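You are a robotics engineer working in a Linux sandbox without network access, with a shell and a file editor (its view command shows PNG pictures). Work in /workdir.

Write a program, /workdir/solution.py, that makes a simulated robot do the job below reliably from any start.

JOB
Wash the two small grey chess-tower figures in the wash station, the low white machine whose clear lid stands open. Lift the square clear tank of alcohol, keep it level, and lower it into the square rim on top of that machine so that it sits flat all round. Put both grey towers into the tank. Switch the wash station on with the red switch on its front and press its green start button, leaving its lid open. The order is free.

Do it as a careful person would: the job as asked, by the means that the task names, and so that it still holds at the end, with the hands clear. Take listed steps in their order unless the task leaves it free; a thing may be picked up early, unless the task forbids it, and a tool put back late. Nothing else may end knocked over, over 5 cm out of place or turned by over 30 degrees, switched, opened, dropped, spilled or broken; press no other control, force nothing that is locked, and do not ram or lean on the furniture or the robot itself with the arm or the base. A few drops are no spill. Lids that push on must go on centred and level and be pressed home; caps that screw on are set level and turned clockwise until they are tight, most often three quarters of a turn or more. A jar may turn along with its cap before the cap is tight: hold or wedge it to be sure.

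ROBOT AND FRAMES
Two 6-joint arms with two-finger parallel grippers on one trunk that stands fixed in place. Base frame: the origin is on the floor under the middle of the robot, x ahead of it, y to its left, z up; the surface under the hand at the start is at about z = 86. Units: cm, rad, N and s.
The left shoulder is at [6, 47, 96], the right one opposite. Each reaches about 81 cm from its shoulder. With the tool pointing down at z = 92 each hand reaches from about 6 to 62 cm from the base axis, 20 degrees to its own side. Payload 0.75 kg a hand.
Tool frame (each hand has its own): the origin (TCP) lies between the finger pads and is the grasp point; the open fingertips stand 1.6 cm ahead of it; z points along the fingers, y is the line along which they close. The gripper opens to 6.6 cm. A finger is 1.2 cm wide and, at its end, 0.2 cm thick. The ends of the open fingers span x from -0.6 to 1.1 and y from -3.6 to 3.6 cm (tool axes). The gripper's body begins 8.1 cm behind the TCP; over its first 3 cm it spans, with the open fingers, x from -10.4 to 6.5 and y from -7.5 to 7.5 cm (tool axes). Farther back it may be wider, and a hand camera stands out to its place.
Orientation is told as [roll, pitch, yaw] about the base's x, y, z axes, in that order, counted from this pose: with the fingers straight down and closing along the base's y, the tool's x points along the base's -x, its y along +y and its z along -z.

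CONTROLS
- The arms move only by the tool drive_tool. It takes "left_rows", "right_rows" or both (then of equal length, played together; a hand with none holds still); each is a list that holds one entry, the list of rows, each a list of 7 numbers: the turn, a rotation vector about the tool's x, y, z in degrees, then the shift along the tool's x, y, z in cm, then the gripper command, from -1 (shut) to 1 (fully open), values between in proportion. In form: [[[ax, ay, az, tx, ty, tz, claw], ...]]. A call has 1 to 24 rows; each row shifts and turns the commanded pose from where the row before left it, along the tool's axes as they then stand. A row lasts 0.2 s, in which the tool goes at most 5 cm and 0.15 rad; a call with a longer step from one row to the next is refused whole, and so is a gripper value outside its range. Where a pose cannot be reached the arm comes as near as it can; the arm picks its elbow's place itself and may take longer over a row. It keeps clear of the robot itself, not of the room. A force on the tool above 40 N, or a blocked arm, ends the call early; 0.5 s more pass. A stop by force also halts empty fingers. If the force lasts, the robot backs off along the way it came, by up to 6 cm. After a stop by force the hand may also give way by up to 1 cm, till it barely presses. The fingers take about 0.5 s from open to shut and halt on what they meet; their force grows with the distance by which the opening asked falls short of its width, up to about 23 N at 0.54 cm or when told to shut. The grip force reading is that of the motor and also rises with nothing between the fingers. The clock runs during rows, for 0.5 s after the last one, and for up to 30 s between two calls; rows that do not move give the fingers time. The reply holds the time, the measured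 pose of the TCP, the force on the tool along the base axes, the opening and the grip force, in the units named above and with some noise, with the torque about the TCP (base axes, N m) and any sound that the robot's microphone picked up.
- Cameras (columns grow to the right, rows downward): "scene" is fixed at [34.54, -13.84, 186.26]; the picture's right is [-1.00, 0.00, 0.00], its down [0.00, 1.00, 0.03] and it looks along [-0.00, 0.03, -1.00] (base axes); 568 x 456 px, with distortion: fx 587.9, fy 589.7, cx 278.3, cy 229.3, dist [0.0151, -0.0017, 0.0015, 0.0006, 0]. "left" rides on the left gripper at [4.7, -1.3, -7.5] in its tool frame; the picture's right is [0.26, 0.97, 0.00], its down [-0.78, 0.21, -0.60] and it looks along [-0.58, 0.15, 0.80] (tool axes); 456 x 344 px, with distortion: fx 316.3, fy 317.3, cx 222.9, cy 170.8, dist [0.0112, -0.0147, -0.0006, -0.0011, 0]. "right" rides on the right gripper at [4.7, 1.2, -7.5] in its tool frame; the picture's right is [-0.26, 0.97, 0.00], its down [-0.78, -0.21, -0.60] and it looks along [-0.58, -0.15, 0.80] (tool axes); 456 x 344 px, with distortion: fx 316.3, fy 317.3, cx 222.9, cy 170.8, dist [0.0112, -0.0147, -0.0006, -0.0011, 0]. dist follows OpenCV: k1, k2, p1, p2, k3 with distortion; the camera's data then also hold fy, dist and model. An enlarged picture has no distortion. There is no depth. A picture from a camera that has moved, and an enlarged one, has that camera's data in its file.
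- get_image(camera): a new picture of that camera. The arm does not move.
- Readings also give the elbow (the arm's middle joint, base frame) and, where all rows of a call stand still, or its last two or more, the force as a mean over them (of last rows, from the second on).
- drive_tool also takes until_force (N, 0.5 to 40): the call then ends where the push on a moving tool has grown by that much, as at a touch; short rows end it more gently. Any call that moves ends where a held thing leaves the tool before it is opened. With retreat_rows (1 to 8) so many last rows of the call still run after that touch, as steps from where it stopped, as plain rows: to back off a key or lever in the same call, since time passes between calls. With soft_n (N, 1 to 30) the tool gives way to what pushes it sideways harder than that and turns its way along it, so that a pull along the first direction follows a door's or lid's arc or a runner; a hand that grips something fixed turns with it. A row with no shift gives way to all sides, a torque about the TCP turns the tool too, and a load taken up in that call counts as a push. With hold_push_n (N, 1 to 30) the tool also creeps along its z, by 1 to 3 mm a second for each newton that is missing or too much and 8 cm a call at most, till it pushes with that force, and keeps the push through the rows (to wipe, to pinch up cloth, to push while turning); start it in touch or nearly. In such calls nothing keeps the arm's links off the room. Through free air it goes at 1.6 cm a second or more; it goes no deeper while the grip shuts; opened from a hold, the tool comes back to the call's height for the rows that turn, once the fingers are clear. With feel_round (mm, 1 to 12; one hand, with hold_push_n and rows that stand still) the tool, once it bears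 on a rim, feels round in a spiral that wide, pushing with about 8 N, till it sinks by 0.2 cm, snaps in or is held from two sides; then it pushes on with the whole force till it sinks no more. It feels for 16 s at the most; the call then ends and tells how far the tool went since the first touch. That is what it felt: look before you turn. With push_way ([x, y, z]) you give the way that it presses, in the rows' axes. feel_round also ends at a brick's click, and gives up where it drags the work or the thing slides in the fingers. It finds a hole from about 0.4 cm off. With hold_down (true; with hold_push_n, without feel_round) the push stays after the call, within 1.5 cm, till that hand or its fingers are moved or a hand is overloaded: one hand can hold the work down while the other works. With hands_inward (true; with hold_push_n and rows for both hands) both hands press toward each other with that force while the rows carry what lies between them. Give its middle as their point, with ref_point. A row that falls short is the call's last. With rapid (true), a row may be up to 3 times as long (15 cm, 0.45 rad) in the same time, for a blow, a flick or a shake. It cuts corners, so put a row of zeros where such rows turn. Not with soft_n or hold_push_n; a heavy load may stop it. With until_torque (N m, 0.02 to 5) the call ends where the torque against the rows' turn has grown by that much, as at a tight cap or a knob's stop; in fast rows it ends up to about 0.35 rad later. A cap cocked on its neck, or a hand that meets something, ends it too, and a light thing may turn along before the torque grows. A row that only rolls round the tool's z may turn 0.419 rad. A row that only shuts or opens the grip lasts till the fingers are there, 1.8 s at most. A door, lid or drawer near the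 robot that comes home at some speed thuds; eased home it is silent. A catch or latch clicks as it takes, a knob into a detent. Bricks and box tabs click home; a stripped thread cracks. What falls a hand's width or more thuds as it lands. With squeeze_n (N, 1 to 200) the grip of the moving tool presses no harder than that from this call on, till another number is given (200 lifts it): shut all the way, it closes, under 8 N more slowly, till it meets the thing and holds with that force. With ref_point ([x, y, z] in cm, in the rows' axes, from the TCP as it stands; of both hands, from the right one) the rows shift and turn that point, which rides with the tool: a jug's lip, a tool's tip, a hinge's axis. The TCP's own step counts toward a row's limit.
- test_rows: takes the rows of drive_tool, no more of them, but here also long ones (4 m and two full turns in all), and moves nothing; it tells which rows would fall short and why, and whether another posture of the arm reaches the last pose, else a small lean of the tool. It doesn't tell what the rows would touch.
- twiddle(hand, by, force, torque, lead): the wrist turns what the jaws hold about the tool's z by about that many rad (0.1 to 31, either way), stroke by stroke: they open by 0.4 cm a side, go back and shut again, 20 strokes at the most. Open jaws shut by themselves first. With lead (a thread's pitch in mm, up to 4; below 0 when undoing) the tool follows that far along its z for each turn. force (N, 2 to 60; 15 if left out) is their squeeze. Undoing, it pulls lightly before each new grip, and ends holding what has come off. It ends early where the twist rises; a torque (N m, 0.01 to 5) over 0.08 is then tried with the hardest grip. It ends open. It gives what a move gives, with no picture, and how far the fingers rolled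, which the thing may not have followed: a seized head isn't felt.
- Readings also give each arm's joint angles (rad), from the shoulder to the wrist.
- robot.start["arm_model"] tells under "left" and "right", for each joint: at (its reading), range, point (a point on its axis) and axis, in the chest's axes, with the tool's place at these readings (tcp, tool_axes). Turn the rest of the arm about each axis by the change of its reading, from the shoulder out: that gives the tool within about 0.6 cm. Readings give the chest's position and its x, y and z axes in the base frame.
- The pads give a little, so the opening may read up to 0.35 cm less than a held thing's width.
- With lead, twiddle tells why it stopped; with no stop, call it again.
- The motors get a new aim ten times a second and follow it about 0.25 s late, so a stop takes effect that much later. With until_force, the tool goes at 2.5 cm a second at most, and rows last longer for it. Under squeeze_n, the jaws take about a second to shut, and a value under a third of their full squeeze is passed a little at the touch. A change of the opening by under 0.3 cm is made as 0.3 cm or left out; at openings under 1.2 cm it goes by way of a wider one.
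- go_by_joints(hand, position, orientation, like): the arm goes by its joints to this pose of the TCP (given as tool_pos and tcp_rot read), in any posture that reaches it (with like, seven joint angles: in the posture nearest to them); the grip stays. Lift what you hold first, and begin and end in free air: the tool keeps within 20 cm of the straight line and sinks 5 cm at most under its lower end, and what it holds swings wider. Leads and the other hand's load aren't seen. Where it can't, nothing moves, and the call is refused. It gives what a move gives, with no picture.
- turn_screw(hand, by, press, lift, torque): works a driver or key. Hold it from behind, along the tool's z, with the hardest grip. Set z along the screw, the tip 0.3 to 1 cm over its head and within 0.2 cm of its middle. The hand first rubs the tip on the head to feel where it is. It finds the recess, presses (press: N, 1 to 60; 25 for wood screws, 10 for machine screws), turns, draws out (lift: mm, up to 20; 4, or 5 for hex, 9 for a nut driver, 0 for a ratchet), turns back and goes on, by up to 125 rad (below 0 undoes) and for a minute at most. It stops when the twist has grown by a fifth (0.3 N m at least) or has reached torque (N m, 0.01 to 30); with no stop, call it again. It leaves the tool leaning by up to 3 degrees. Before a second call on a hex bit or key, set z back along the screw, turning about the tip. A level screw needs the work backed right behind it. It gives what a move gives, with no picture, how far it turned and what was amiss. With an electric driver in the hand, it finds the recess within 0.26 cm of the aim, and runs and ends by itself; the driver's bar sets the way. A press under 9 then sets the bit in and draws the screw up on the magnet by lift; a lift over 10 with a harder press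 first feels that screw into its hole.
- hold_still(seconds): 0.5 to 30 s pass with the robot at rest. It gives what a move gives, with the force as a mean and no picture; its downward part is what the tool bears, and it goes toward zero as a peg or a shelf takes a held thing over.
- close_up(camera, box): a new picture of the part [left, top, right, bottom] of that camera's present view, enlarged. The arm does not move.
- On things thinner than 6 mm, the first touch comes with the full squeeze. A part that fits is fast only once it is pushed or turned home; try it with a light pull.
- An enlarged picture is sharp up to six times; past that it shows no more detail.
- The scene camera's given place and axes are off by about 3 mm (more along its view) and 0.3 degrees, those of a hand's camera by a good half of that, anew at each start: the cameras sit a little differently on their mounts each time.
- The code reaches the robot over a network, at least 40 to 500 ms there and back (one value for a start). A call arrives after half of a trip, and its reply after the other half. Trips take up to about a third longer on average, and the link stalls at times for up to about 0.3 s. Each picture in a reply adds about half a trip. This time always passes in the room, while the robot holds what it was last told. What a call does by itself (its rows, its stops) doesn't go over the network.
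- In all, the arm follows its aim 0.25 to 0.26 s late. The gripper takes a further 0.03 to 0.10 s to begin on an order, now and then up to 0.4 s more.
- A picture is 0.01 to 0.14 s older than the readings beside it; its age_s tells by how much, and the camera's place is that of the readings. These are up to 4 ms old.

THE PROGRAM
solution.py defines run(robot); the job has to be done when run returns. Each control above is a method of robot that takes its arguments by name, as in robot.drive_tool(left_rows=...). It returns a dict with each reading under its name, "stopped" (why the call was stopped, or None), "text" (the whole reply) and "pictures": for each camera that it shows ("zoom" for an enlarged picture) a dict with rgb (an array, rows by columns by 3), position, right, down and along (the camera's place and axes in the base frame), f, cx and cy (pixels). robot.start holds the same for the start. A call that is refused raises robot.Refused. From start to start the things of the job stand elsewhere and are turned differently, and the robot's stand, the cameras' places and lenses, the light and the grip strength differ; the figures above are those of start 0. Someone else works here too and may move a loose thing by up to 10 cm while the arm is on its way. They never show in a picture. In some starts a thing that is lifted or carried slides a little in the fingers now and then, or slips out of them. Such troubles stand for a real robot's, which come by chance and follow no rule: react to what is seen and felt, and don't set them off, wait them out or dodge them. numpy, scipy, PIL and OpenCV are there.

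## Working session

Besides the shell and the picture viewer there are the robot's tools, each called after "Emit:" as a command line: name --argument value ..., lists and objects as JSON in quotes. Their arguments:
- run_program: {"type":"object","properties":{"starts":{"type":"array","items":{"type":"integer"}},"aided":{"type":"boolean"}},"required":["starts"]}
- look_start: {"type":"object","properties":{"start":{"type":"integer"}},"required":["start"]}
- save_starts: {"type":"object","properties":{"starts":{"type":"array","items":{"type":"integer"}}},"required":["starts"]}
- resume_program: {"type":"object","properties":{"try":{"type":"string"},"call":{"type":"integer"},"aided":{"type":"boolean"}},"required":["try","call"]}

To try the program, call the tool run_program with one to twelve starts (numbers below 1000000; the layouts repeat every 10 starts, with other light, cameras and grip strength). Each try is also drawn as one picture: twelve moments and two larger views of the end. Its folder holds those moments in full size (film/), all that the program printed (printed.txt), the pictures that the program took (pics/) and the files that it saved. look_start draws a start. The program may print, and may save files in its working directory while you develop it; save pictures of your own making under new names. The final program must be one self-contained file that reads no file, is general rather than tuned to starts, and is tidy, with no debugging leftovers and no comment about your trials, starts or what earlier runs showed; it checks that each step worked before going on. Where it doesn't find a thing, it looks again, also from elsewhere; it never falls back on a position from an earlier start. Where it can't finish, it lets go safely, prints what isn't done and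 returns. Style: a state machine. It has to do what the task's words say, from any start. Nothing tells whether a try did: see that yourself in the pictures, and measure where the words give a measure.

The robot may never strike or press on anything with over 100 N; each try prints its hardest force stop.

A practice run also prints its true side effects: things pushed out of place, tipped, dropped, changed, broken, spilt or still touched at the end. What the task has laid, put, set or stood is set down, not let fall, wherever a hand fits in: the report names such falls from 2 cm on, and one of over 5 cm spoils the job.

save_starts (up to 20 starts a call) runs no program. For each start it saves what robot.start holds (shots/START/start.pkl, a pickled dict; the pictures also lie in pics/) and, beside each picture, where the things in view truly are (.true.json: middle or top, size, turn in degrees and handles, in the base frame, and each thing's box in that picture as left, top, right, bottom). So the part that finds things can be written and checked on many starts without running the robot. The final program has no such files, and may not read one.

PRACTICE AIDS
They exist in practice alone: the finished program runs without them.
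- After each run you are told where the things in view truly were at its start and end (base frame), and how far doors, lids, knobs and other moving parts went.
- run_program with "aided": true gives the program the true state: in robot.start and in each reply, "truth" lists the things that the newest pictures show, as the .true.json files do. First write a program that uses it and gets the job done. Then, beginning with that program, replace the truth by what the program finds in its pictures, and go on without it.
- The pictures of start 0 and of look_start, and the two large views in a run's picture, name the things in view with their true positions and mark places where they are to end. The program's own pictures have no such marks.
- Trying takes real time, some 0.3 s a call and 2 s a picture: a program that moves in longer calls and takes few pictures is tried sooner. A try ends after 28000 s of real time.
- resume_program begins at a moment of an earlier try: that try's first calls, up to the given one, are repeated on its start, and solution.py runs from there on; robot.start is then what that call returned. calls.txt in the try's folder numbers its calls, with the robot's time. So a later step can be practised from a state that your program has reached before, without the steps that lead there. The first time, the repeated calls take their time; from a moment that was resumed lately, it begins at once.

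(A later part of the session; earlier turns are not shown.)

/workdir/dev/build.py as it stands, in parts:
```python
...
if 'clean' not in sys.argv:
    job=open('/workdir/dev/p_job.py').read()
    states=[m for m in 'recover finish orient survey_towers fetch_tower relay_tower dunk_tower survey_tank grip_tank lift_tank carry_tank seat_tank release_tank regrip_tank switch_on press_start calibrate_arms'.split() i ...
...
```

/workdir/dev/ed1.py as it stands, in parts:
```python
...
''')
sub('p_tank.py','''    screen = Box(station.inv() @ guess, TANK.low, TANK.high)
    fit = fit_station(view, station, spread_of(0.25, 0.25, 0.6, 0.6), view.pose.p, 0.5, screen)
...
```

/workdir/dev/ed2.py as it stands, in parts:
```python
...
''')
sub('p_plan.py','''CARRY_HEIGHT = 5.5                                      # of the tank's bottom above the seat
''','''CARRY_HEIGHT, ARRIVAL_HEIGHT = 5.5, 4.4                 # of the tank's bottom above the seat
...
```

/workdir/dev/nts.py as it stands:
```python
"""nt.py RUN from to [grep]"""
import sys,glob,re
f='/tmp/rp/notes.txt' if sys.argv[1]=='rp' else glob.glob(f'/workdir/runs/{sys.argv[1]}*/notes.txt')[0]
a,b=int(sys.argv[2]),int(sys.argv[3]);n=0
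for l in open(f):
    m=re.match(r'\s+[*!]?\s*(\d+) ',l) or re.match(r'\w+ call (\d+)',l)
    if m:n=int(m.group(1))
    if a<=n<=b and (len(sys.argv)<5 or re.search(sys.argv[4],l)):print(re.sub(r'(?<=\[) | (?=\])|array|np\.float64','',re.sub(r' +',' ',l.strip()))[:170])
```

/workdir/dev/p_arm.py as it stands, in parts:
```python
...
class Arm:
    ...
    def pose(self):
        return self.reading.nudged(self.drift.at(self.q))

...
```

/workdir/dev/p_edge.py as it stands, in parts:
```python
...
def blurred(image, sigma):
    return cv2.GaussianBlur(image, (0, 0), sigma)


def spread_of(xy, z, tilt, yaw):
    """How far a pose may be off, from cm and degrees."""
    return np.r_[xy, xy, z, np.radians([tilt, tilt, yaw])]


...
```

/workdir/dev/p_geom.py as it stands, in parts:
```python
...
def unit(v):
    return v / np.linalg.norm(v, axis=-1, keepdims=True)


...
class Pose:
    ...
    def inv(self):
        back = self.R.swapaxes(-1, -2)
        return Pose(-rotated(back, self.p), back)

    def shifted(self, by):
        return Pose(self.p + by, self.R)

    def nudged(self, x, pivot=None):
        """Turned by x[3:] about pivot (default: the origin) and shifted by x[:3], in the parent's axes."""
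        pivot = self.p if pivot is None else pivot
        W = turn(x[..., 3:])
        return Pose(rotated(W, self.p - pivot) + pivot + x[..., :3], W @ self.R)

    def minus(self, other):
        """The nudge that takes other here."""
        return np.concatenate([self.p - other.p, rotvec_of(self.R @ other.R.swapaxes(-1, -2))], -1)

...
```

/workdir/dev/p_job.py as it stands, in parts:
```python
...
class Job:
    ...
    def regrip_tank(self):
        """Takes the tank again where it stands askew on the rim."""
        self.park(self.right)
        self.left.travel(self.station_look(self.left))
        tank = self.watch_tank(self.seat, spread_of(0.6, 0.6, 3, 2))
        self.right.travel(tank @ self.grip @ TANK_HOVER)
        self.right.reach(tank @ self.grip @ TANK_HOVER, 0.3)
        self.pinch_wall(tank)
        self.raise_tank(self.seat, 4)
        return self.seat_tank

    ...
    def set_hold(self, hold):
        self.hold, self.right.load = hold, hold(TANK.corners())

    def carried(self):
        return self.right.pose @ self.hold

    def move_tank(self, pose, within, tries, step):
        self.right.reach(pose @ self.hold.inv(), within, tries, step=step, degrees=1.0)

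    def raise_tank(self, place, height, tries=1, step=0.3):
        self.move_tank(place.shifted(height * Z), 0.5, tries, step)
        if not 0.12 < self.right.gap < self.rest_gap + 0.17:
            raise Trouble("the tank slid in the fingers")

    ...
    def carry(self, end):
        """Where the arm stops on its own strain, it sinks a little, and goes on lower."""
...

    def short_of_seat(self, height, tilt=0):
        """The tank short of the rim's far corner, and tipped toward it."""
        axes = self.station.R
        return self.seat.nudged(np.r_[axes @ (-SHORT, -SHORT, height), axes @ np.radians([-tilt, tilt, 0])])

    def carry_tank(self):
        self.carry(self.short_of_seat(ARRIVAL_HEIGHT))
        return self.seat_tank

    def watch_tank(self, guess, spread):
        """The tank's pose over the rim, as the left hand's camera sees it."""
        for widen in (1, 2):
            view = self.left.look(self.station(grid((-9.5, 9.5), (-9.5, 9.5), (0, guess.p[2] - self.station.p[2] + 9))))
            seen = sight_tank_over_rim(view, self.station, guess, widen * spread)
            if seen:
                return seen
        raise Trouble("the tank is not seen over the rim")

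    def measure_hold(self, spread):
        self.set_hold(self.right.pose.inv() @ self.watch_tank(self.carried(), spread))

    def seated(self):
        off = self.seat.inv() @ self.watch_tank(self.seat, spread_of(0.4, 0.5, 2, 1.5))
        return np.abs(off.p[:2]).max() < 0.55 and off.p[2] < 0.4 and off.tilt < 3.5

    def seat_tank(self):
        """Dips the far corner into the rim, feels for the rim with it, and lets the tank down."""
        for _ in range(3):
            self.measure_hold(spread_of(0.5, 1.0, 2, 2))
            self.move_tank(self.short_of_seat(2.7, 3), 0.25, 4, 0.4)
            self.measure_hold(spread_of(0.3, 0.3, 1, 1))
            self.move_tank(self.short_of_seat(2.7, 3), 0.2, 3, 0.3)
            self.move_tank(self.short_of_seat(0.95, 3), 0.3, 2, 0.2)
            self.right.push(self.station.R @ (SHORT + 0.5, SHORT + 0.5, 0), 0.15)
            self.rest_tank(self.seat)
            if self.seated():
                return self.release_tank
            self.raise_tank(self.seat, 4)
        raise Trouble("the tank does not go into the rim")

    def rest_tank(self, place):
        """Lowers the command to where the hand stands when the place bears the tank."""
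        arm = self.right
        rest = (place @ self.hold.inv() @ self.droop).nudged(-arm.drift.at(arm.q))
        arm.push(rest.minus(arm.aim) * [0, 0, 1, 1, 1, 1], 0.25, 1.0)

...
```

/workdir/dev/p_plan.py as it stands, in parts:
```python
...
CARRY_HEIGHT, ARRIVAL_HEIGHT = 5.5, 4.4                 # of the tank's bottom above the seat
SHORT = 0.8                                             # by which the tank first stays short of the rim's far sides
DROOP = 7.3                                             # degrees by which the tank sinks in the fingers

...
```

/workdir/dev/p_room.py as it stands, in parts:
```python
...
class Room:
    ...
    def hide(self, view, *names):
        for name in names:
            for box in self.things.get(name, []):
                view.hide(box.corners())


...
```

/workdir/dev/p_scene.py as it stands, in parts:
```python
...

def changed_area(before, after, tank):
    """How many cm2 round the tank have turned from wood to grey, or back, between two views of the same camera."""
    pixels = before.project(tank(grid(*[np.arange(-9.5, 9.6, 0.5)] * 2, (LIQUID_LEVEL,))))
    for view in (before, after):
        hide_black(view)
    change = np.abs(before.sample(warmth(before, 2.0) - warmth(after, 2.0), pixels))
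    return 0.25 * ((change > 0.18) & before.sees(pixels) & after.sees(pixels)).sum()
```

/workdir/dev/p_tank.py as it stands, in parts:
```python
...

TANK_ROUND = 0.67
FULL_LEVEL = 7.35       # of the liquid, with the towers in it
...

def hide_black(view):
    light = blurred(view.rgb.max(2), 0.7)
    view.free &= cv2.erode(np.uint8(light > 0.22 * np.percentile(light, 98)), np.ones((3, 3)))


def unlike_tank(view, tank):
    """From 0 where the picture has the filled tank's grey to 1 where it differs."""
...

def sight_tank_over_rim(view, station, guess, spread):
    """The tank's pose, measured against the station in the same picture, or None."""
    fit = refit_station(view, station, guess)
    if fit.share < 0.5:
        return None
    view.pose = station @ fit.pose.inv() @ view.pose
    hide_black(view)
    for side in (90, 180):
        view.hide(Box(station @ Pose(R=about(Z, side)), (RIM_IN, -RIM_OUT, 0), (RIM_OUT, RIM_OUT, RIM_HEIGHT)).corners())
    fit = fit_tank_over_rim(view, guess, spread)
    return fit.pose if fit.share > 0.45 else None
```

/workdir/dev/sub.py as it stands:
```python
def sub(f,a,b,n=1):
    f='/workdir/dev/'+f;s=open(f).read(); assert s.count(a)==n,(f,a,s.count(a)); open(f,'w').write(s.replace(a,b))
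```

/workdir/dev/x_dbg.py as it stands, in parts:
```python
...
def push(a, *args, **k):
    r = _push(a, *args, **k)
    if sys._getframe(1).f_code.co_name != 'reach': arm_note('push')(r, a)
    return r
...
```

```bash
cd /workdir/dev && python - <<'EOF'
from sub import sub
sub('p_tank.py','''def sight_tank_over_rim(view, station, guess, spread):
    """The tank's pose, measured against the station in the same picture, or None."""''','''def sight_tank_over_rim(view, station, guess, spread, holder):
    """The tank's pose, measured against the station in the same picture, or None. The holder arm may be in the way."""''')
sub('p_tank.py','''    hide_black(view)
    for side''','''    holder.hide(view)
    for side''')
sub('p_tank.py','''def hide_black(view):
    light = blurred(view.rgb.max(2), 0.7)
    view.free &= cv2.erode(np.uint8(light > 0.22 * np.percentile(light, 98)), np.ones((3, 3)))


''','')
sub('p_scene.py','''def changed_area(''','''def hide_black(view):
    light = blurred(view.rgb.max(2), 0.7)
    view.free &= cv2.erode(np.uint8(light > 0.22 * np.percentile(light, 98)), np.ones((3, 3)))


def changed_area(''')
sub('p_tank.py','fit.share > 0.45','fit.share > 0.55')
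sub('p_tank.py','TANK_ROUND = 0.67','TANK_ROUND = 0.75')
sub('p_job.py','guess, widen * spread)','guess, widen * spread, self.right)')
sub('p_plan.py','''SHORT = 0.8                                             # by which the tank first stays short of the rim's far sides
''','''BEYOND, DIP = 0.7, 3.0                                  # cm and degrees, each way, for feeling into the rim
''')
sub('p_job.py','''    def short_of_seat(self, height, tilt=0):
        """The tank short of the rim's far corner, and tipped toward it."""
        axes = self.station.R
        return self.seat.nudged(np.r_[axes @ (-SHORT, -SHORT, height), axes @ np.radians([-tilt, tilt, 0])])
''','''    def beyond_seat(self, height):
        """The tank a little beyond the seat, with the corner that is nearest to the arm dipped."""
        axes = self.station.R
        return self.seat.nudged(np.r_[axes @ (BEYOND, BEYOND, height), axes @ np.radians([DIP, -DIP, 0])])
''')
sub('p_job.py','self.carry(self.short_of_seat(ARRIVAL_HEIGHT))','self.carry(self.beyond_seat(ARRIVAL_HEIGHT).shifted(self.station.R @ (-1, -1, 0)))')
sub('p_job.py','''        self.set_hold(self.right.pose.inv() @ self.watch_tank(self.carried(), spread))
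''','''        """A tilt toward the camera hardly shows, so that part of the sighting is mostly left out."""
        seen = self.watch_tank(self.carried(), spread)
        across = unit(np.cross(Z, seen.p - self.left.pose.p))
        unsure = across * (across @ seen.minus(self.carried())[3:])
        self.set_hold(self.right.pose.inv() @ seen.nudged(np.r_[0, 0, 0, -0.75 * unsure], seen(5 * Z)))
''')
sub('p_job.py','off.p[2] < 0.4 and off.tilt < 3.5','off.p[2] < 0.3 and off.tilt < 2.8')
sub('p_job.py','''        """Dips the far corner into the rim, feels for the rim with it, and lets the tank down."""
        for _ in range(3):
            self.measure_hold(spread_of(0.5, 1.0, 2, 2))
            self.move_tank(self.short_of_seat(2.7, 3), 0.25, 4, 0.4)
            self.measure_hold(spread_of(0.3, 0.3, 1, 1))
            self.move_tank(self.short_of_seat(2.7, 3), 0.2, 3, 0.3)
            self.move_tank(self.short_of_seat(0.95, 3), 0.3, 2, 0.2)
            self.right.push(self.station.R @ (SHORT + 0.5, SHORT + 0.5, 0), 0.15)
            self.rest_tank(self.seat)
            if self.seated():
                return self.release_tank
            self.raise_tank(self.seat, 4)
''','''        """Dips one corner into the rim, draws it into the rim's corner, and lets the tank down."""
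        for _ in range(3):
            self.measure_hold(spread_of(0.5, 1.0, 2, 2))
            self.move_tank(self.beyond_seat(2.7), 0.3, 3, 0.4)
            self.measure_hold(spread_of(0.3, 0.3, 1, 1))
            self.move_tank(self.beyond_seat(2.7), 0.25, 2, 0.3)
            self.move_tank(self.beyond_seat(0.8), 0.3, 1, 0.2)
            self.right.push(self.station.R @ (-1, -1, 0) * (BEYOND + 0.6), 0.15)
            self.rest_tank(self.seat)
            if self.seated():
                return self.release_tank
            self.lift_off_rim()
''')
sub('p_job.py','''    def rest_tank(self, place):''','''    def lift_off_rim(self):
        self.raise_tank(self.beyond_seat(0).shifted(self.station.R @ (-1, -1, 0)), 3.2, 3)

    def rest_tank(self, place):''')
sub('p_job.py','''        self.raise_tank(self.seat, 4)
''','''        self.lift_off_rim()
''')
EOF
python g1.py 016 | tail -20 | awk 'NR%3==1'; python build.py; python nts.py 016_start3 104 140 | cut -c1-130 | grep -v "^\* .*tower"
```

```text
016_3:88 z4.9 T 1 | fit 0.79 [ 0.02 -0.13  0.01] lean [ 0.8 -4.2] 4.3 yaw  0.6
016_3:104 z-0.0 T 0 | fit 0.99 [-0.03  0.18  0.09] lean [ 0.1 -0.5] 0.5 yaw  0.5
016_6:124 z0.6 T 6 | fit 0.97 [ 0.01  0.10  0.12] lean [ 3.5 -1.8] 3.9 yaw  1.7
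016_6:144 z0.6 T 5 | fit 0.98 [ 0.02 -0.07 -0.10] lean [ 3.9  1.7] 4.3 yaw  1.5
016_6:165 z0.6 T 6 | fit 0.93 [-0.11 -0.02  0.03] lean [ 3.2 -1.9] 3.7 yaw  1.6
016_6:206 z0.6 T 5 | fit 0.94 [-0.07  0.03  0.02] lean [ 3.4 -2.0] 3.9 yaw  1.0
016_6:225 z0.0 T 0 | fit 0.95 [-0.02 -0.04 -0.04] lean [ 1.0  0.1] 1.0 yaw  1.2
1804 lines
104 refit_station 0.99/70 at [45.74 -3.52 92.08] moved [0.04 -0.01 0.08] [-0.2 0.1 0.1]
104 fit_tank_over_rim 0.87/82 at [45.84 -3.37 92.06] moved [0.13 0.14 0.06] [0.2 -0.1 0.3]
tank over seat [0.13 0.15 0.06] [0.2 -0.1 0.3] middle [0.12 0.13 5.06]
106 l travel at [19.63 36.3 112.26] lag [-0.3 0.2 0.3] F [5.7, -6.4, 7.4] gap 6.55 slack 22 clear 6.2
switch_on call 106 t 203.0
107 r travel at [22.1 -3.99 99.15] lag [-0.1 -0.3 -0.1] F [-1.0, -14.5, -1.4] gap 6.57 slack 15 clear 5.8
108 fit_panel 1.00/148 at [45.33 -3.21 92.5] moved [-0.37 0.3 0.51] [1.7 -2.6 0.5]
drift right [-0.15 -0.61 -0.22] [-2.5 3.3 2.4]
slid -0.09999999999998721
text
109 r travel at [27.78 3.97 94.77] lag [-0. 0. 0.1] F [-3.0, -20.8, -1.9] gap 6.57 slack 6 clear 5.7
109 r reach True at [27.78 3.97 94.77] miss [-0.02 0.01 -0.06] lag [-0. 0. 0.1] F [-3.0, -20.8, -1.9] gap 6.57 slack 6 clear 5.7
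110 fit_panel 0.98/81 at [45.67 -3.43 92.36] moved [-0.04 0.08 0.36] [0.4 -1.7 -0.5]
111 r reach True at [33.1 4.32 89.94] miss [0.02 -0.15 0.09] lag [-0.1 0.2 -0.] F [-5.4, -16.6, 2.3] gap 6.57 slack 6 clear -0.7
113 r reach True at [33.17 2.93 90.06] miss [-0.07 0.05 -0.03] lag [-0. 0.1 -0.6] F [5.0, 22.0, -2.7] gap 6.57 slack 8 clear -0.6
114 r reach True at [33.1 2.36 89.95] miss [-0. 0.02 0.07] lag [-0. 0.1 -0.7] F [6.2, 23.6, -3.8] gap 6.59 slack 8 clear -0.7
115 r reach True at [33.04 1.86 90.01] miss [0.05 -0.08 0.01] lag [-0.1 0.2 -0.7] F [5.6, 23.3, -3.9] gap 6.59 slack 9 clear -0.7
116 r reach True at [33.07 1.19 90.16] miss [0.01 -0.01 -0.14] lag [-0.1 0.2 -0.6] F [3.8, 22.6, -3.4] gap 6.59 slack 9 clear -0.7
117 r reach True at [33.06 0.91 90.15] miss [0.02 -0.33 -0.14] lag [-0.1 0.5 -0.4] F [8.2, 29.4, -6.1] gap 6.59 slack 10 clear -0.
118 r reach True at [33.17 1.35 90.53] miss [-0.08 0.43 -0.51] lag [-0. 0.1 0.1] F [-4.8, -18.9, 0.5] gap 6.57 slack 9 clear -0.4
119 r push True at [28.55 1.3 94.99] lag [0. -0. -0.6] F [0.9, -2.3, -7.8] gap 6.57 slack 9 clear 5.3
120 r travel at [22.2 -3.59 98.97] lag [-0.1 0.2 -0.3] F [0.3, 17.1, 0.4] gap 6.57 slack 15 clear 6.0
* 121 wash station power switch ([34.4, 4.0, 89.1], None, 0, 1.4)
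121 fit_panel 1.00/141 at [45.81 -3.58 92.16] moved [0.1 -0.07 0.17] [0.3 -1.4 -0.]
drift right [-0.09 -0.61 -0.08] [-2.8 3.8 2.2]
slid 1.2000000000000082
text READY
press_start call 121 t 225.6
122 r travel at [26.27 -11.19 94.65] lag [-0.1 0.2 -0.] F [2.5, 16.2, -1.2] gap 6.57 slack 21 clear 6.1
122 r reach True at [26.27 -11.19 94.65] miss [0.05 -0.17 0.01] lag [-0.1 0.2 -0.] F [2.5, 16.2, -1.2] gap 6.57 slack 21 clear 6.1
123 fit_panel 1.00/77 at [46.09 -3.39 92.24] moved [0.38 0.12 0.24] [0.2 -0.1 -0.1]
124 r set_fingers at [26.33 -11.28 94.64] lag [-0. 0.2 -0.] F [2.7, 11.9, -3.2] gap 0.0 slack 21 clear 6.1
126 r reach True at [32.12 -11.23 90.13] miss [-0.17 0.01 0.02] lag [0.1 -0.1 0.1] F [-4.8, -12.4, 1.4] gap 0.0 slack 21 clear -0.
127 r push True at [32.43 -11.11 90.14] lag [-0. 0.1 0.1] F [-5.5, -11.1, 1.3] gap 0.0 slack 21 clear -0.6
128 r push True at [32.78 -11.11 90.09] lag [-0.1 0.1 0.] F [-5.6, -12.4, 2.0] gap 0.0 slack 21 clear -0.8
129 r push True at [33.21 -11.09 90.18] lag [-0. 0.1 0.1] F [-4.6, -9.8, 2.3] gap 0.0 slack 21 clear -0.5
130 r push True at [33.49 -11.11 90.21] lag [-0.1 0.1 0.2] F [-7.4, -11.9, 2.0] gap 0.0 slack 21 clear -0.3
! 131 press_start 240.5 None ['heard: click']
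131 r push True at [33.72 -11.01 90.22] lag [-0.3 0.1 0.2] F [-8.2, -12.5, 1.0] gap 0.0 slack 21 clear -0.3
132 r reach True at [32.41 -11.25 90.01] miss [-0.45 0.03 0.14] lag [0.1 0.1 0.] F [5.4, 12.9, -5.5] gap 0.0 slack 21 clear -0.6
133 r push True at [27.75 -11.52 95.21] lag [0. -0.2 -0.1] F [0.8, -1.5, -8.8] gap 0.0 slack 21 clear 6.0
134 r travel at [22.35 -3.85 99.25] lag [0.1 -0.1 -0.] F [0.5, -14.8, -3.4] gap 6.59 slack 16 clear 6.1
135 fit_panel 1.00/149 at [45.72 -3.47 92.1] moved [0.01 0.04 0.1] [0.3 -0.6 0.4]
drift right [-0.06 -0.58 -0.05] [-2.9 3.9 2.1]
slid 1.3000000000000078
text CLOSE LID
finish call 135 t 245.0
136 r travel at [19.8 -36.22 112.08] lag [-0.2 -0.2 0.1] F [4.5, 6.2, 6.7] gap 6.59 slack 22 clear 6.2
>>> The job is done.
```

```bash
cd /workdir/dev; ls; wc -l p_*.py
```

```text
a1.py
a2.py
a3.py
a4.py
a5.py
a6.py
b1.py
b2.py
b3.py
b4.py
b4b.py
b5.py
build.py
c1.py
c10.py
c11.py
c12.py
c13.py
c14.py
c15.py
c16.py
c2.py
c3.py
c4.py
c5.py
c6.py
c7.py
c8.py
c9.py
d1.py
d2.py
d3.py
d4.py
d5.py
d6.py
d7.py
dv.py
e1.py
e2.py
e3.py
e4.py
e5.py
e6.py
e7.py
e8.py
e9.py
ed1.py
ed2.py
f1.py
f2.py
f3.py
f4.py
f5.py
fits.pkl
fs.py
g1.py
g2.py
kin0.py
lib0.py
m.png
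m1.png
mkrim.py
mont.py
nts.py
old
p_arm.py
p_edge.py
p_geom.py
p_head.py
p_job.py
p_panel.py
p_plan.py
p_room.py
p_scene.py
p_station.py
p_tank.py
pf.pkl
rim.pkl
rp.py
scenes0.png
scenes1.png
scenes2.png
scenes3.png
sub.py
v0.py
x_arm.py
x_base.py
x_dbg.py
x_log.py
  291 p_arm.py
  156 p_edge.py
  168 p_geom.py
    8 p_head.py
  521 p_job.py
   68 p_panel.py
   99 p_plan.py
   53 p_room.py
  202 p_scene.py
   63 p_station.py
   70 p_tank.py
 1699 total
```

```bash
cd /workdir/dev; cat p_head.py p_geom.py p_edge.py
```

```text
from collections import Counter

import cv2
import numpy as np
from scipy.linalg import block_diag
from scipy.spatial.transform import Rotation

X, Y, Z = np.eye(3)


# ---------------------------------------------------------------- geometry

def unit(v):
    return v / np.linalg.norm(v, axis=-1, keepdims=True)


def turn(rotvec):
    """Rotation matrices of rotation vectors."""
    rotvec = np.asarray(rotvec, float)
    return Rotation.from_rotvec(rotvec.reshape(-1, 3)).as_matrix().reshape(rotvec.shape + (3,))


def about(axis, degrees):
    return turn(np.radians(degrees)[..., None] * axis)


def rotvec_of(matrix):
    return Rotation.from_matrix(matrix.reshape(-1, 3, 3)).as_rotvec().reshape(matrix.shape[:-1])


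def rotated(R, v):
    return (R @ v[..., None])[..., 0]


def wrapped(angle, period):
    return (angle + period / 2) % period - period / 2


def grid(*axes):
    """All combinations of the given values, one per row."""
    return np.stack(np.meshgrid(*axes, indexing="ij"), -1).reshape(-1, len(axes)).astype(float)


class Pose:
    """A rigid frame, or an array of them: origin p (cm) and axes R (columns)."""

    def __init__(self, p=(0, 0, 0), R=np.eye(3)):
        shape = np.broadcast_shapes(np.shape(p)[:-1], np.shape(R)[:-2])
        self.p = np.broadcast_to(p, shape + (3,)).astype(float)
        self.R = np.broadcast_to(R, shape + (3, 3)).astype(float)

    def __getitem__(self, index):
        return Pose(self.p[index], self.R[index])

    def __matmul__(self, other):
        return Pose(rotated(self.R, other.p) + self.p, self.R @ other.R)

    def __call__(self, points):
        turned = np.asarray(points, float) @ self.R.swapaxes(-1, -2)
        return turned + (self.p if np.ndim(points) == 1 else self.p[..., None, :])

    def inv(self):
        back = self.R.swapaxes(-1, -2)
        return Pose(-rotated(back, self.p), back)

    def shifted(self, by):
        return Pose(self.p + by, self.R)

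    def nudged(self, x, pivot=None):
        """Turned by x[3:] about pivot (default: the origin) and shifted by x[:3], in the parent's axes."""
        pivot = self.p if pivot is None else pivot
        W = turn(x[..., 3:])
        return Pose(rotated(W, self.p - pivot) + pivot + x[..., :3], W @ self.R)

    def minus(self, other):
        """The nudge that takes other here."""
        return np.concatenate([self.p - other.p, rotvec_of(self.R @ other.R.swapaxes(-1, -2))], -1)

    @property
    def yaw(self):
        return np.degrees(np.arctan2(self.R[..., 1, 0], self.R[..., 0, 0]))

    @property
    def tilt(self):
        return np.degrees(np.arccos(np.clip(self.R[..., 2, 2], -1, 1)))


class Box:
    """A box between two corners in the frame of pose."""

    def __init__(self, pose, low, high):
        self.pose, self.low, self.high = pose, np.array(low, float), np.array(high, float)

    def distance(self, points):
        """Negative inside."""
        local = self.pose.inv()(points)
        beyond = np.maximum(self.low - local, local - self.high)
        return np.linalg.norm(np.maximum(beyond, 0), axis=-1) + np.minimum(beyond.max(-1), 0)

    def corners(self):
        return self.pose(grid(*zip(self.low, self.high)))

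    def skin(self, spacing):
        """Points spread over the faces."""
        points = grid(*(np.linspace(a, b, int(np.ceil((b - a) / spacing)) + 1) for a, b in zip(self.low, self.high)))
        return self.pose(points[((points == self.low) | (points == self.high)).any(1)])


class View:
    """A picture with its camera."""

    def __init__(self, picture):
        self.rgb = np.asarray(picture["rgb"], np.float32)
        axes = np.array([picture["right"], picture["down"], picture["along"]]).T
        self.pose = Pose(picture["position"], Rotation.from_matrix(axes).as_matrix())
        self.f = np.array([picture["f"], picture.get("fy", picture["f"])])
        self.c = np.array([picture["cx"], picture["cy"]])
        self.dist = np.array(picture.get("dist", np.zeros(5)), float)
        self.size = np.array(self.rgb.shape[1::-1])
        self.free = np.ones(self.rgb.shape[:2], np.uint8)

    def distort(self, n):
        k1, k2, p1, p2, _ = self.dist
        x, y = n[..., 0], n[..., 1]
        r = np.minimum(x * x + y * y, 1.5)
        g = 1 + k1 * r + k2 * r * r
        return np.stack([x * g + 2 * p1 * x * y + p2 * (r + 2 * x * x),
                         y * g + p1 * (r + 2 * y * y) + 2 * p2 * x * y], -1)

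    def pixels(self, local):
        """Pixels of points given in the camera's own axes."""
        n = np.clip(local[..., :2] / np.maximum(local[..., 2:], 0.3), -20, 20)
        return self.distort(n) * self.f + self.c

    def project(self, points):
        return self.pixels(self.pose.inv()(points))

    def rays(self, pixels):
        n = (np.asarray(pixels, float) - self.c) / self.f
        n = 2 * n - self.distort(n)
        return unit(np.concatenate([n, np.ones_like(n[..., :1])], -1)) @ self.pose.R.T

    def on_plane(self, pixels, z):
        d = self.rays(pixels)
        return self.pose.p + d * (z - self.pose.p[2]) / d[..., 2:]

    def sample(self, image, pixels, outside=0):
        flat = np.asarray(pixels, np.float32).reshape(-1, 1, 2)
        columns = 1024
        padded = np.resize(flat, (-(-len(flat) // columns) * columns, 1, 2)).reshape(-1, columns, 2)
        values = cv2.remap(image, padded, None, cv2.INTER_LINEAR, borderValue=outside)
        return values.reshape(-1, *image.shape[2:])[:len(flat)].reshape(pixels.shape[:-1] + image.shape[2:])

    def sees(self, pixels):
        return self.sample(self.free, pixels) > 0

    def scale_at(self, point):
        """Pixels per cm."""
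        return self.f[0] / np.linalg.norm(point - self.pose.p)

    def box_round(self, points):
        pixels = self.project(points)
        low = np.clip(pixels.min(0), 0, self.size - 30)
        return [int(edge) for edge in (*low, *np.clip(pixels.max(0), low + 30, self.size))]

    def hide(self, points, margin=0):
        """Marks the outline of these points (base frame) as hidden."""
        hull = cv2.convexHull(np.int32(self.project(points)))
        cv2.fillConvexPoly(self.free, hull, 0)
        if margin:
            cv2.polylines(self.free, [hull], True, 0, int(2 * margin))


def photo(robot, camera, box=None):
    reply = robot.close_up(camera=camera, box=box) if box else robot.get_image(camera=camera)
    return View(reply["pictures"]["zoom" if box else camera])


# ---------------------------------------------------------------- fitting edge models to pictures

class Edges:
    """Points on a model's edges, each with its edge's direction and the side on which the picture is brighter."""

    def __init__(self):
        self.points, self.along, self.bright = np.zeros((3, 0, 3))

    def add(self, points, along, bright, keep=True):
        points, along, bright, keep = np.broadcast_arrays(points, along, bright, np.reshape(keep, (-1, 1)))
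        keep = keep[:, 0]
        self.points = np.vstack([self.points, points[keep]])
        self.along = np.vstack([self.along, unit(along[keep])])
        self.bright = np.vstack([self.bright, unit(bright[keep])])
        return self

    def line(self, middle, half, bright, count=24, keep=None):
        points = np.linspace(middle - half, middle + half, count)
        return self.add(points, half, bright, keep(points) if keep else True)

    def past(self, box, eye):
        """Those that the box does not screen from eye."""
        way = self.points[:, None] + unit(eye - self.points)[:, None] * np.arange(0.8, 25, 0.5)[:, None]
        return Edges().add(self.points, self.along, self.bright, box.distance(way).min(1) > 0)

    def seen(self, view, pose):
        """Pixels of the points and unit normals toward the bright side, for the model at pose."""
        pixels = view.project(pose(self.points))
        t = unit(view.project(pose(self.points + 0.05 * self.along)) - pixels + 1e-9)
        normals = np.stack([-t[:, 1], t[:, 0]], -1)
        side = view.project(pose(self.points + 0.05 * self.bright)) - pixels
        return pixels, normals * np.where((side * normals).sum(1) < 0, -1, 1)[:, None]


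def outline(pieces, eye, count=70):
    """The outline, seen from eye, of a dark body made of convex pieces (each given by points on its skin)."""
    points = np.vstack(pieces)
    axes = Rotation.align_vectors([points.mean(0) - eye], [Z])[0].as_matrix()
    local = (points - eye) @ axes
    flat = local[:, :2] / local[:, 2:]
    scale = 480 / np.ptp(flat, axis=0).max()
    corner = flat.min(0) - 10 / scale
    dots = (flat - corner) * scale
    mask = np.zeros((500, 500), np.uint8)
    for piece in np.split(dots, np.cumsum([len(p) for p in pieces])[:-1]):
        cv2.fillConvexPoly(mask, cv2.convexHull(np.int32(piece + 0.5)), 1)
    border = max(cv2.findContours(mask, cv2.RETR_EXTERNAL, cv2.CHAIN_APPROX_NONE)[0], key=len)[:, 0]
    k = np.linspace(0, len(border), count, endpoint=False).astype(int)
    along = np.c_[border[(k + 8) % len(border)] - border[k - 8], np.zeros(count)]
    depth = local[np.linalg.norm(border[k, None] - dots, axis=-1).argmin(1), 2:]
    lifted = eye + depth * np.c_[border[k] / scale + corner, np.ones(count)] @ axes.T
    return Edges().add(lifted, along @ axes.T, np.cross(Z, along) @ axes.T)


def blurred(image, sigma):
    return cv2.GaussianBlur(image, (0, 0), sigma)


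def spread_of(xy, z, tilt, yaw):
    """How far a pose may be off, from cm and degrees."""
    return np.r_[xy, xy, z, np.radians([tilt, tilt, yaw])]


class Sight:
    """A model as one picture shows it. model gives its Edges for an eye; a rise of clear in image is a sure edge.
    In an image of several channels any change counts. frame tells how the model rides on the pose that is sought."""

    def __init__(self, view, image, model, clear, frame=lambda pose: pose):
        self.view, self.image, self.model, self.clear, self.frame = view, image, model, clear, frame

    def edges(self, pose):
        """The edges, their pixels and their normals."""
        edges = self.model(self.frame(pose).inv()(self.view.pose.p))
        return edges, *edges.seen(self.view, self.frame(pose))

    def contrast(self, pose, poses, span, unseen=0.3):
        """From -1 to 1 for each of the poses near pose: how the image rises across the edges, span pixels each way."""
        view, soft = self.view, blurred(self.image, span / 2)
        edges, _, normals = self.edges(pose)
        pixels = view.pixels((view.pose.inv() @ self.frame(poses))(edges.points))
        a, b = pixels + span * normals, pixels - span * normals
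        step = np.clip((view.sample(soft, a) - view.sample(soft, b)) / self.clear, -1, 1)
        return np.where(view.sees(a) & view.sees(b), step, unseen).mean(-1)

    def locate(self, pose, reach):
        """Finds, for each edge point, the steepest rise within reach pixels of it."""
        self.found, pixels, self.normals = self.edges(pose)
        steps = np.arange(-reach - 1.5, reach + 1.51, 0.25)
        probes = pixels[:, None] + self.normals[:, None] * steps[:, None]
        t = np.stack([self.normals[:, 1], -self.normals[:, 0]], -1)[:, None]
        profile = np.mean([self.view.sample(self.image, probes + k * t) for k in (-3, -1.5, 0, 1.5, 3)], 0)
        slope, steps = profile[:, 4:] - profile[:, :-4], steps[2:-2]
        if slope.ndim > 2:
            slope = np.linalg.norm(slope, axis=-1)
        peaks = (slope >= np.roll(slope, 1, 1)) & (slope >= np.roll(slope, -1, 1)) & (np.abs(steps) <= reach)
        k = (peaks * slope * (1 - 0.6 * (steps / reach) ** 2)).argmax(1)[:, None]
        rows = np.arange(len(pixels))[:, None]
        near = np.clip(k + np.arange(-4, 5), 0, len(steps) - 1)
        mass = np.maximum(slope[rows, near] - 0.7 * slope[rows, k], 0) + 1e-9
        self.pixels = pixels + self.normals * ((mass * steps[near]).sum(1) / mass.sum(1))[:, None]
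        self.visible = self.view.sees(probes[:, 0]) & self.view.sees(probes[:, -1])
        self.weight = np.clip((peaks * slope)[rows, k][:, 0] / self.clear - 0.3, 0, 1) * self.visible

    def misses(self, poses):
        return ((self.view.project(self.frame(poses)(self.found.points)) - self.pixels) * self.normals).sum(-1)


def search(sights, pose, spread, pivot, spans, seed):
    """A shrinking random search for the pose with the most contrast."""
    rng = np.random.default_rng(seed)
    mean, cov = np.zeros(6), np.eye(6)
    for span in np.repeat(spans, 2):
        x = rng.multivariate_normal(mean, cov, 400)
        score = np.mean([sight.contrast(pose, pose.nudged(x * spread, pivot), span) for sight in sights], 0)
        best = x[np.argsort(0.004 * (x ** 2).sum(1) - score)[:30]]
        mean, cov = best.mean(0), 1.5 * np.cov(best.T) + 0.1 * cov
    return pose.nudged(mean * spread, pivot)


class Fit:
    """Least squares on the edges found near a model's, held to a prior pose by its spread about pivot."""

    def __init__(self, sights, pose, prior, spread, pivot, reaches):
        x = pose.minus(prior)
        x[:3] = pose.p - prior.nudged(x * [0, 0, 0, 1, 1, 1], pivot).p
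        for reach in reaches:
            for sight in sights:
                sight.locate(pose, reach)
            weight = np.concatenate([sight.weight for sight in sights])
            for _ in range(4):
                trials = prior.nudged(x + 1e-4 * np.eye(7, 6, -1), pivot)
                misses = np.hstack([sight.misses(trials) for sight in sights])
                slopes = (misses[1:] - misses[0]) / 1e-4
                w = weight / (1 + (misses[0] / (0.3 * reach)) ** 2) ** 2 / 4
                stiffness = slopes * w @ slopes.T + np.diag(spread ** -2.0)
                x = x - np.linalg.solve(stiffness, slopes @ (w * misses[0]) + x / spread ** 2)
            pose = prior.nudged(x, pivot)
        self.pose, self.miss, self.doubt = pose, misses[0], np.linalg.inv(stiffness)
        self.sights = sights
        self.visible = np.concatenate([sight.visible for sight in sights])
        self.hit = (weight > 0.5) & (np.abs(self.miss) < reaches[-1] / 2)
        self.share = self.hit.sum() / max(self.visible.sum(), 1)


def best_fit(rough, sights, guess, spread, pivot, spans, reaches, enough=0.9, tries=4):
    """The best of some fits, each from a coarse search in the rough sights."""
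    best = None
    for seed in range(tries):
        fit = Fit(sights, search(rough, guess, spread, pivot, spans, seed), guess, 2 * spread, pivot, reaches)
        if best is None or fit.hit.sum() > best.hit.sum():
            best = fit
        if best.share > enough:
            break
    return best
```

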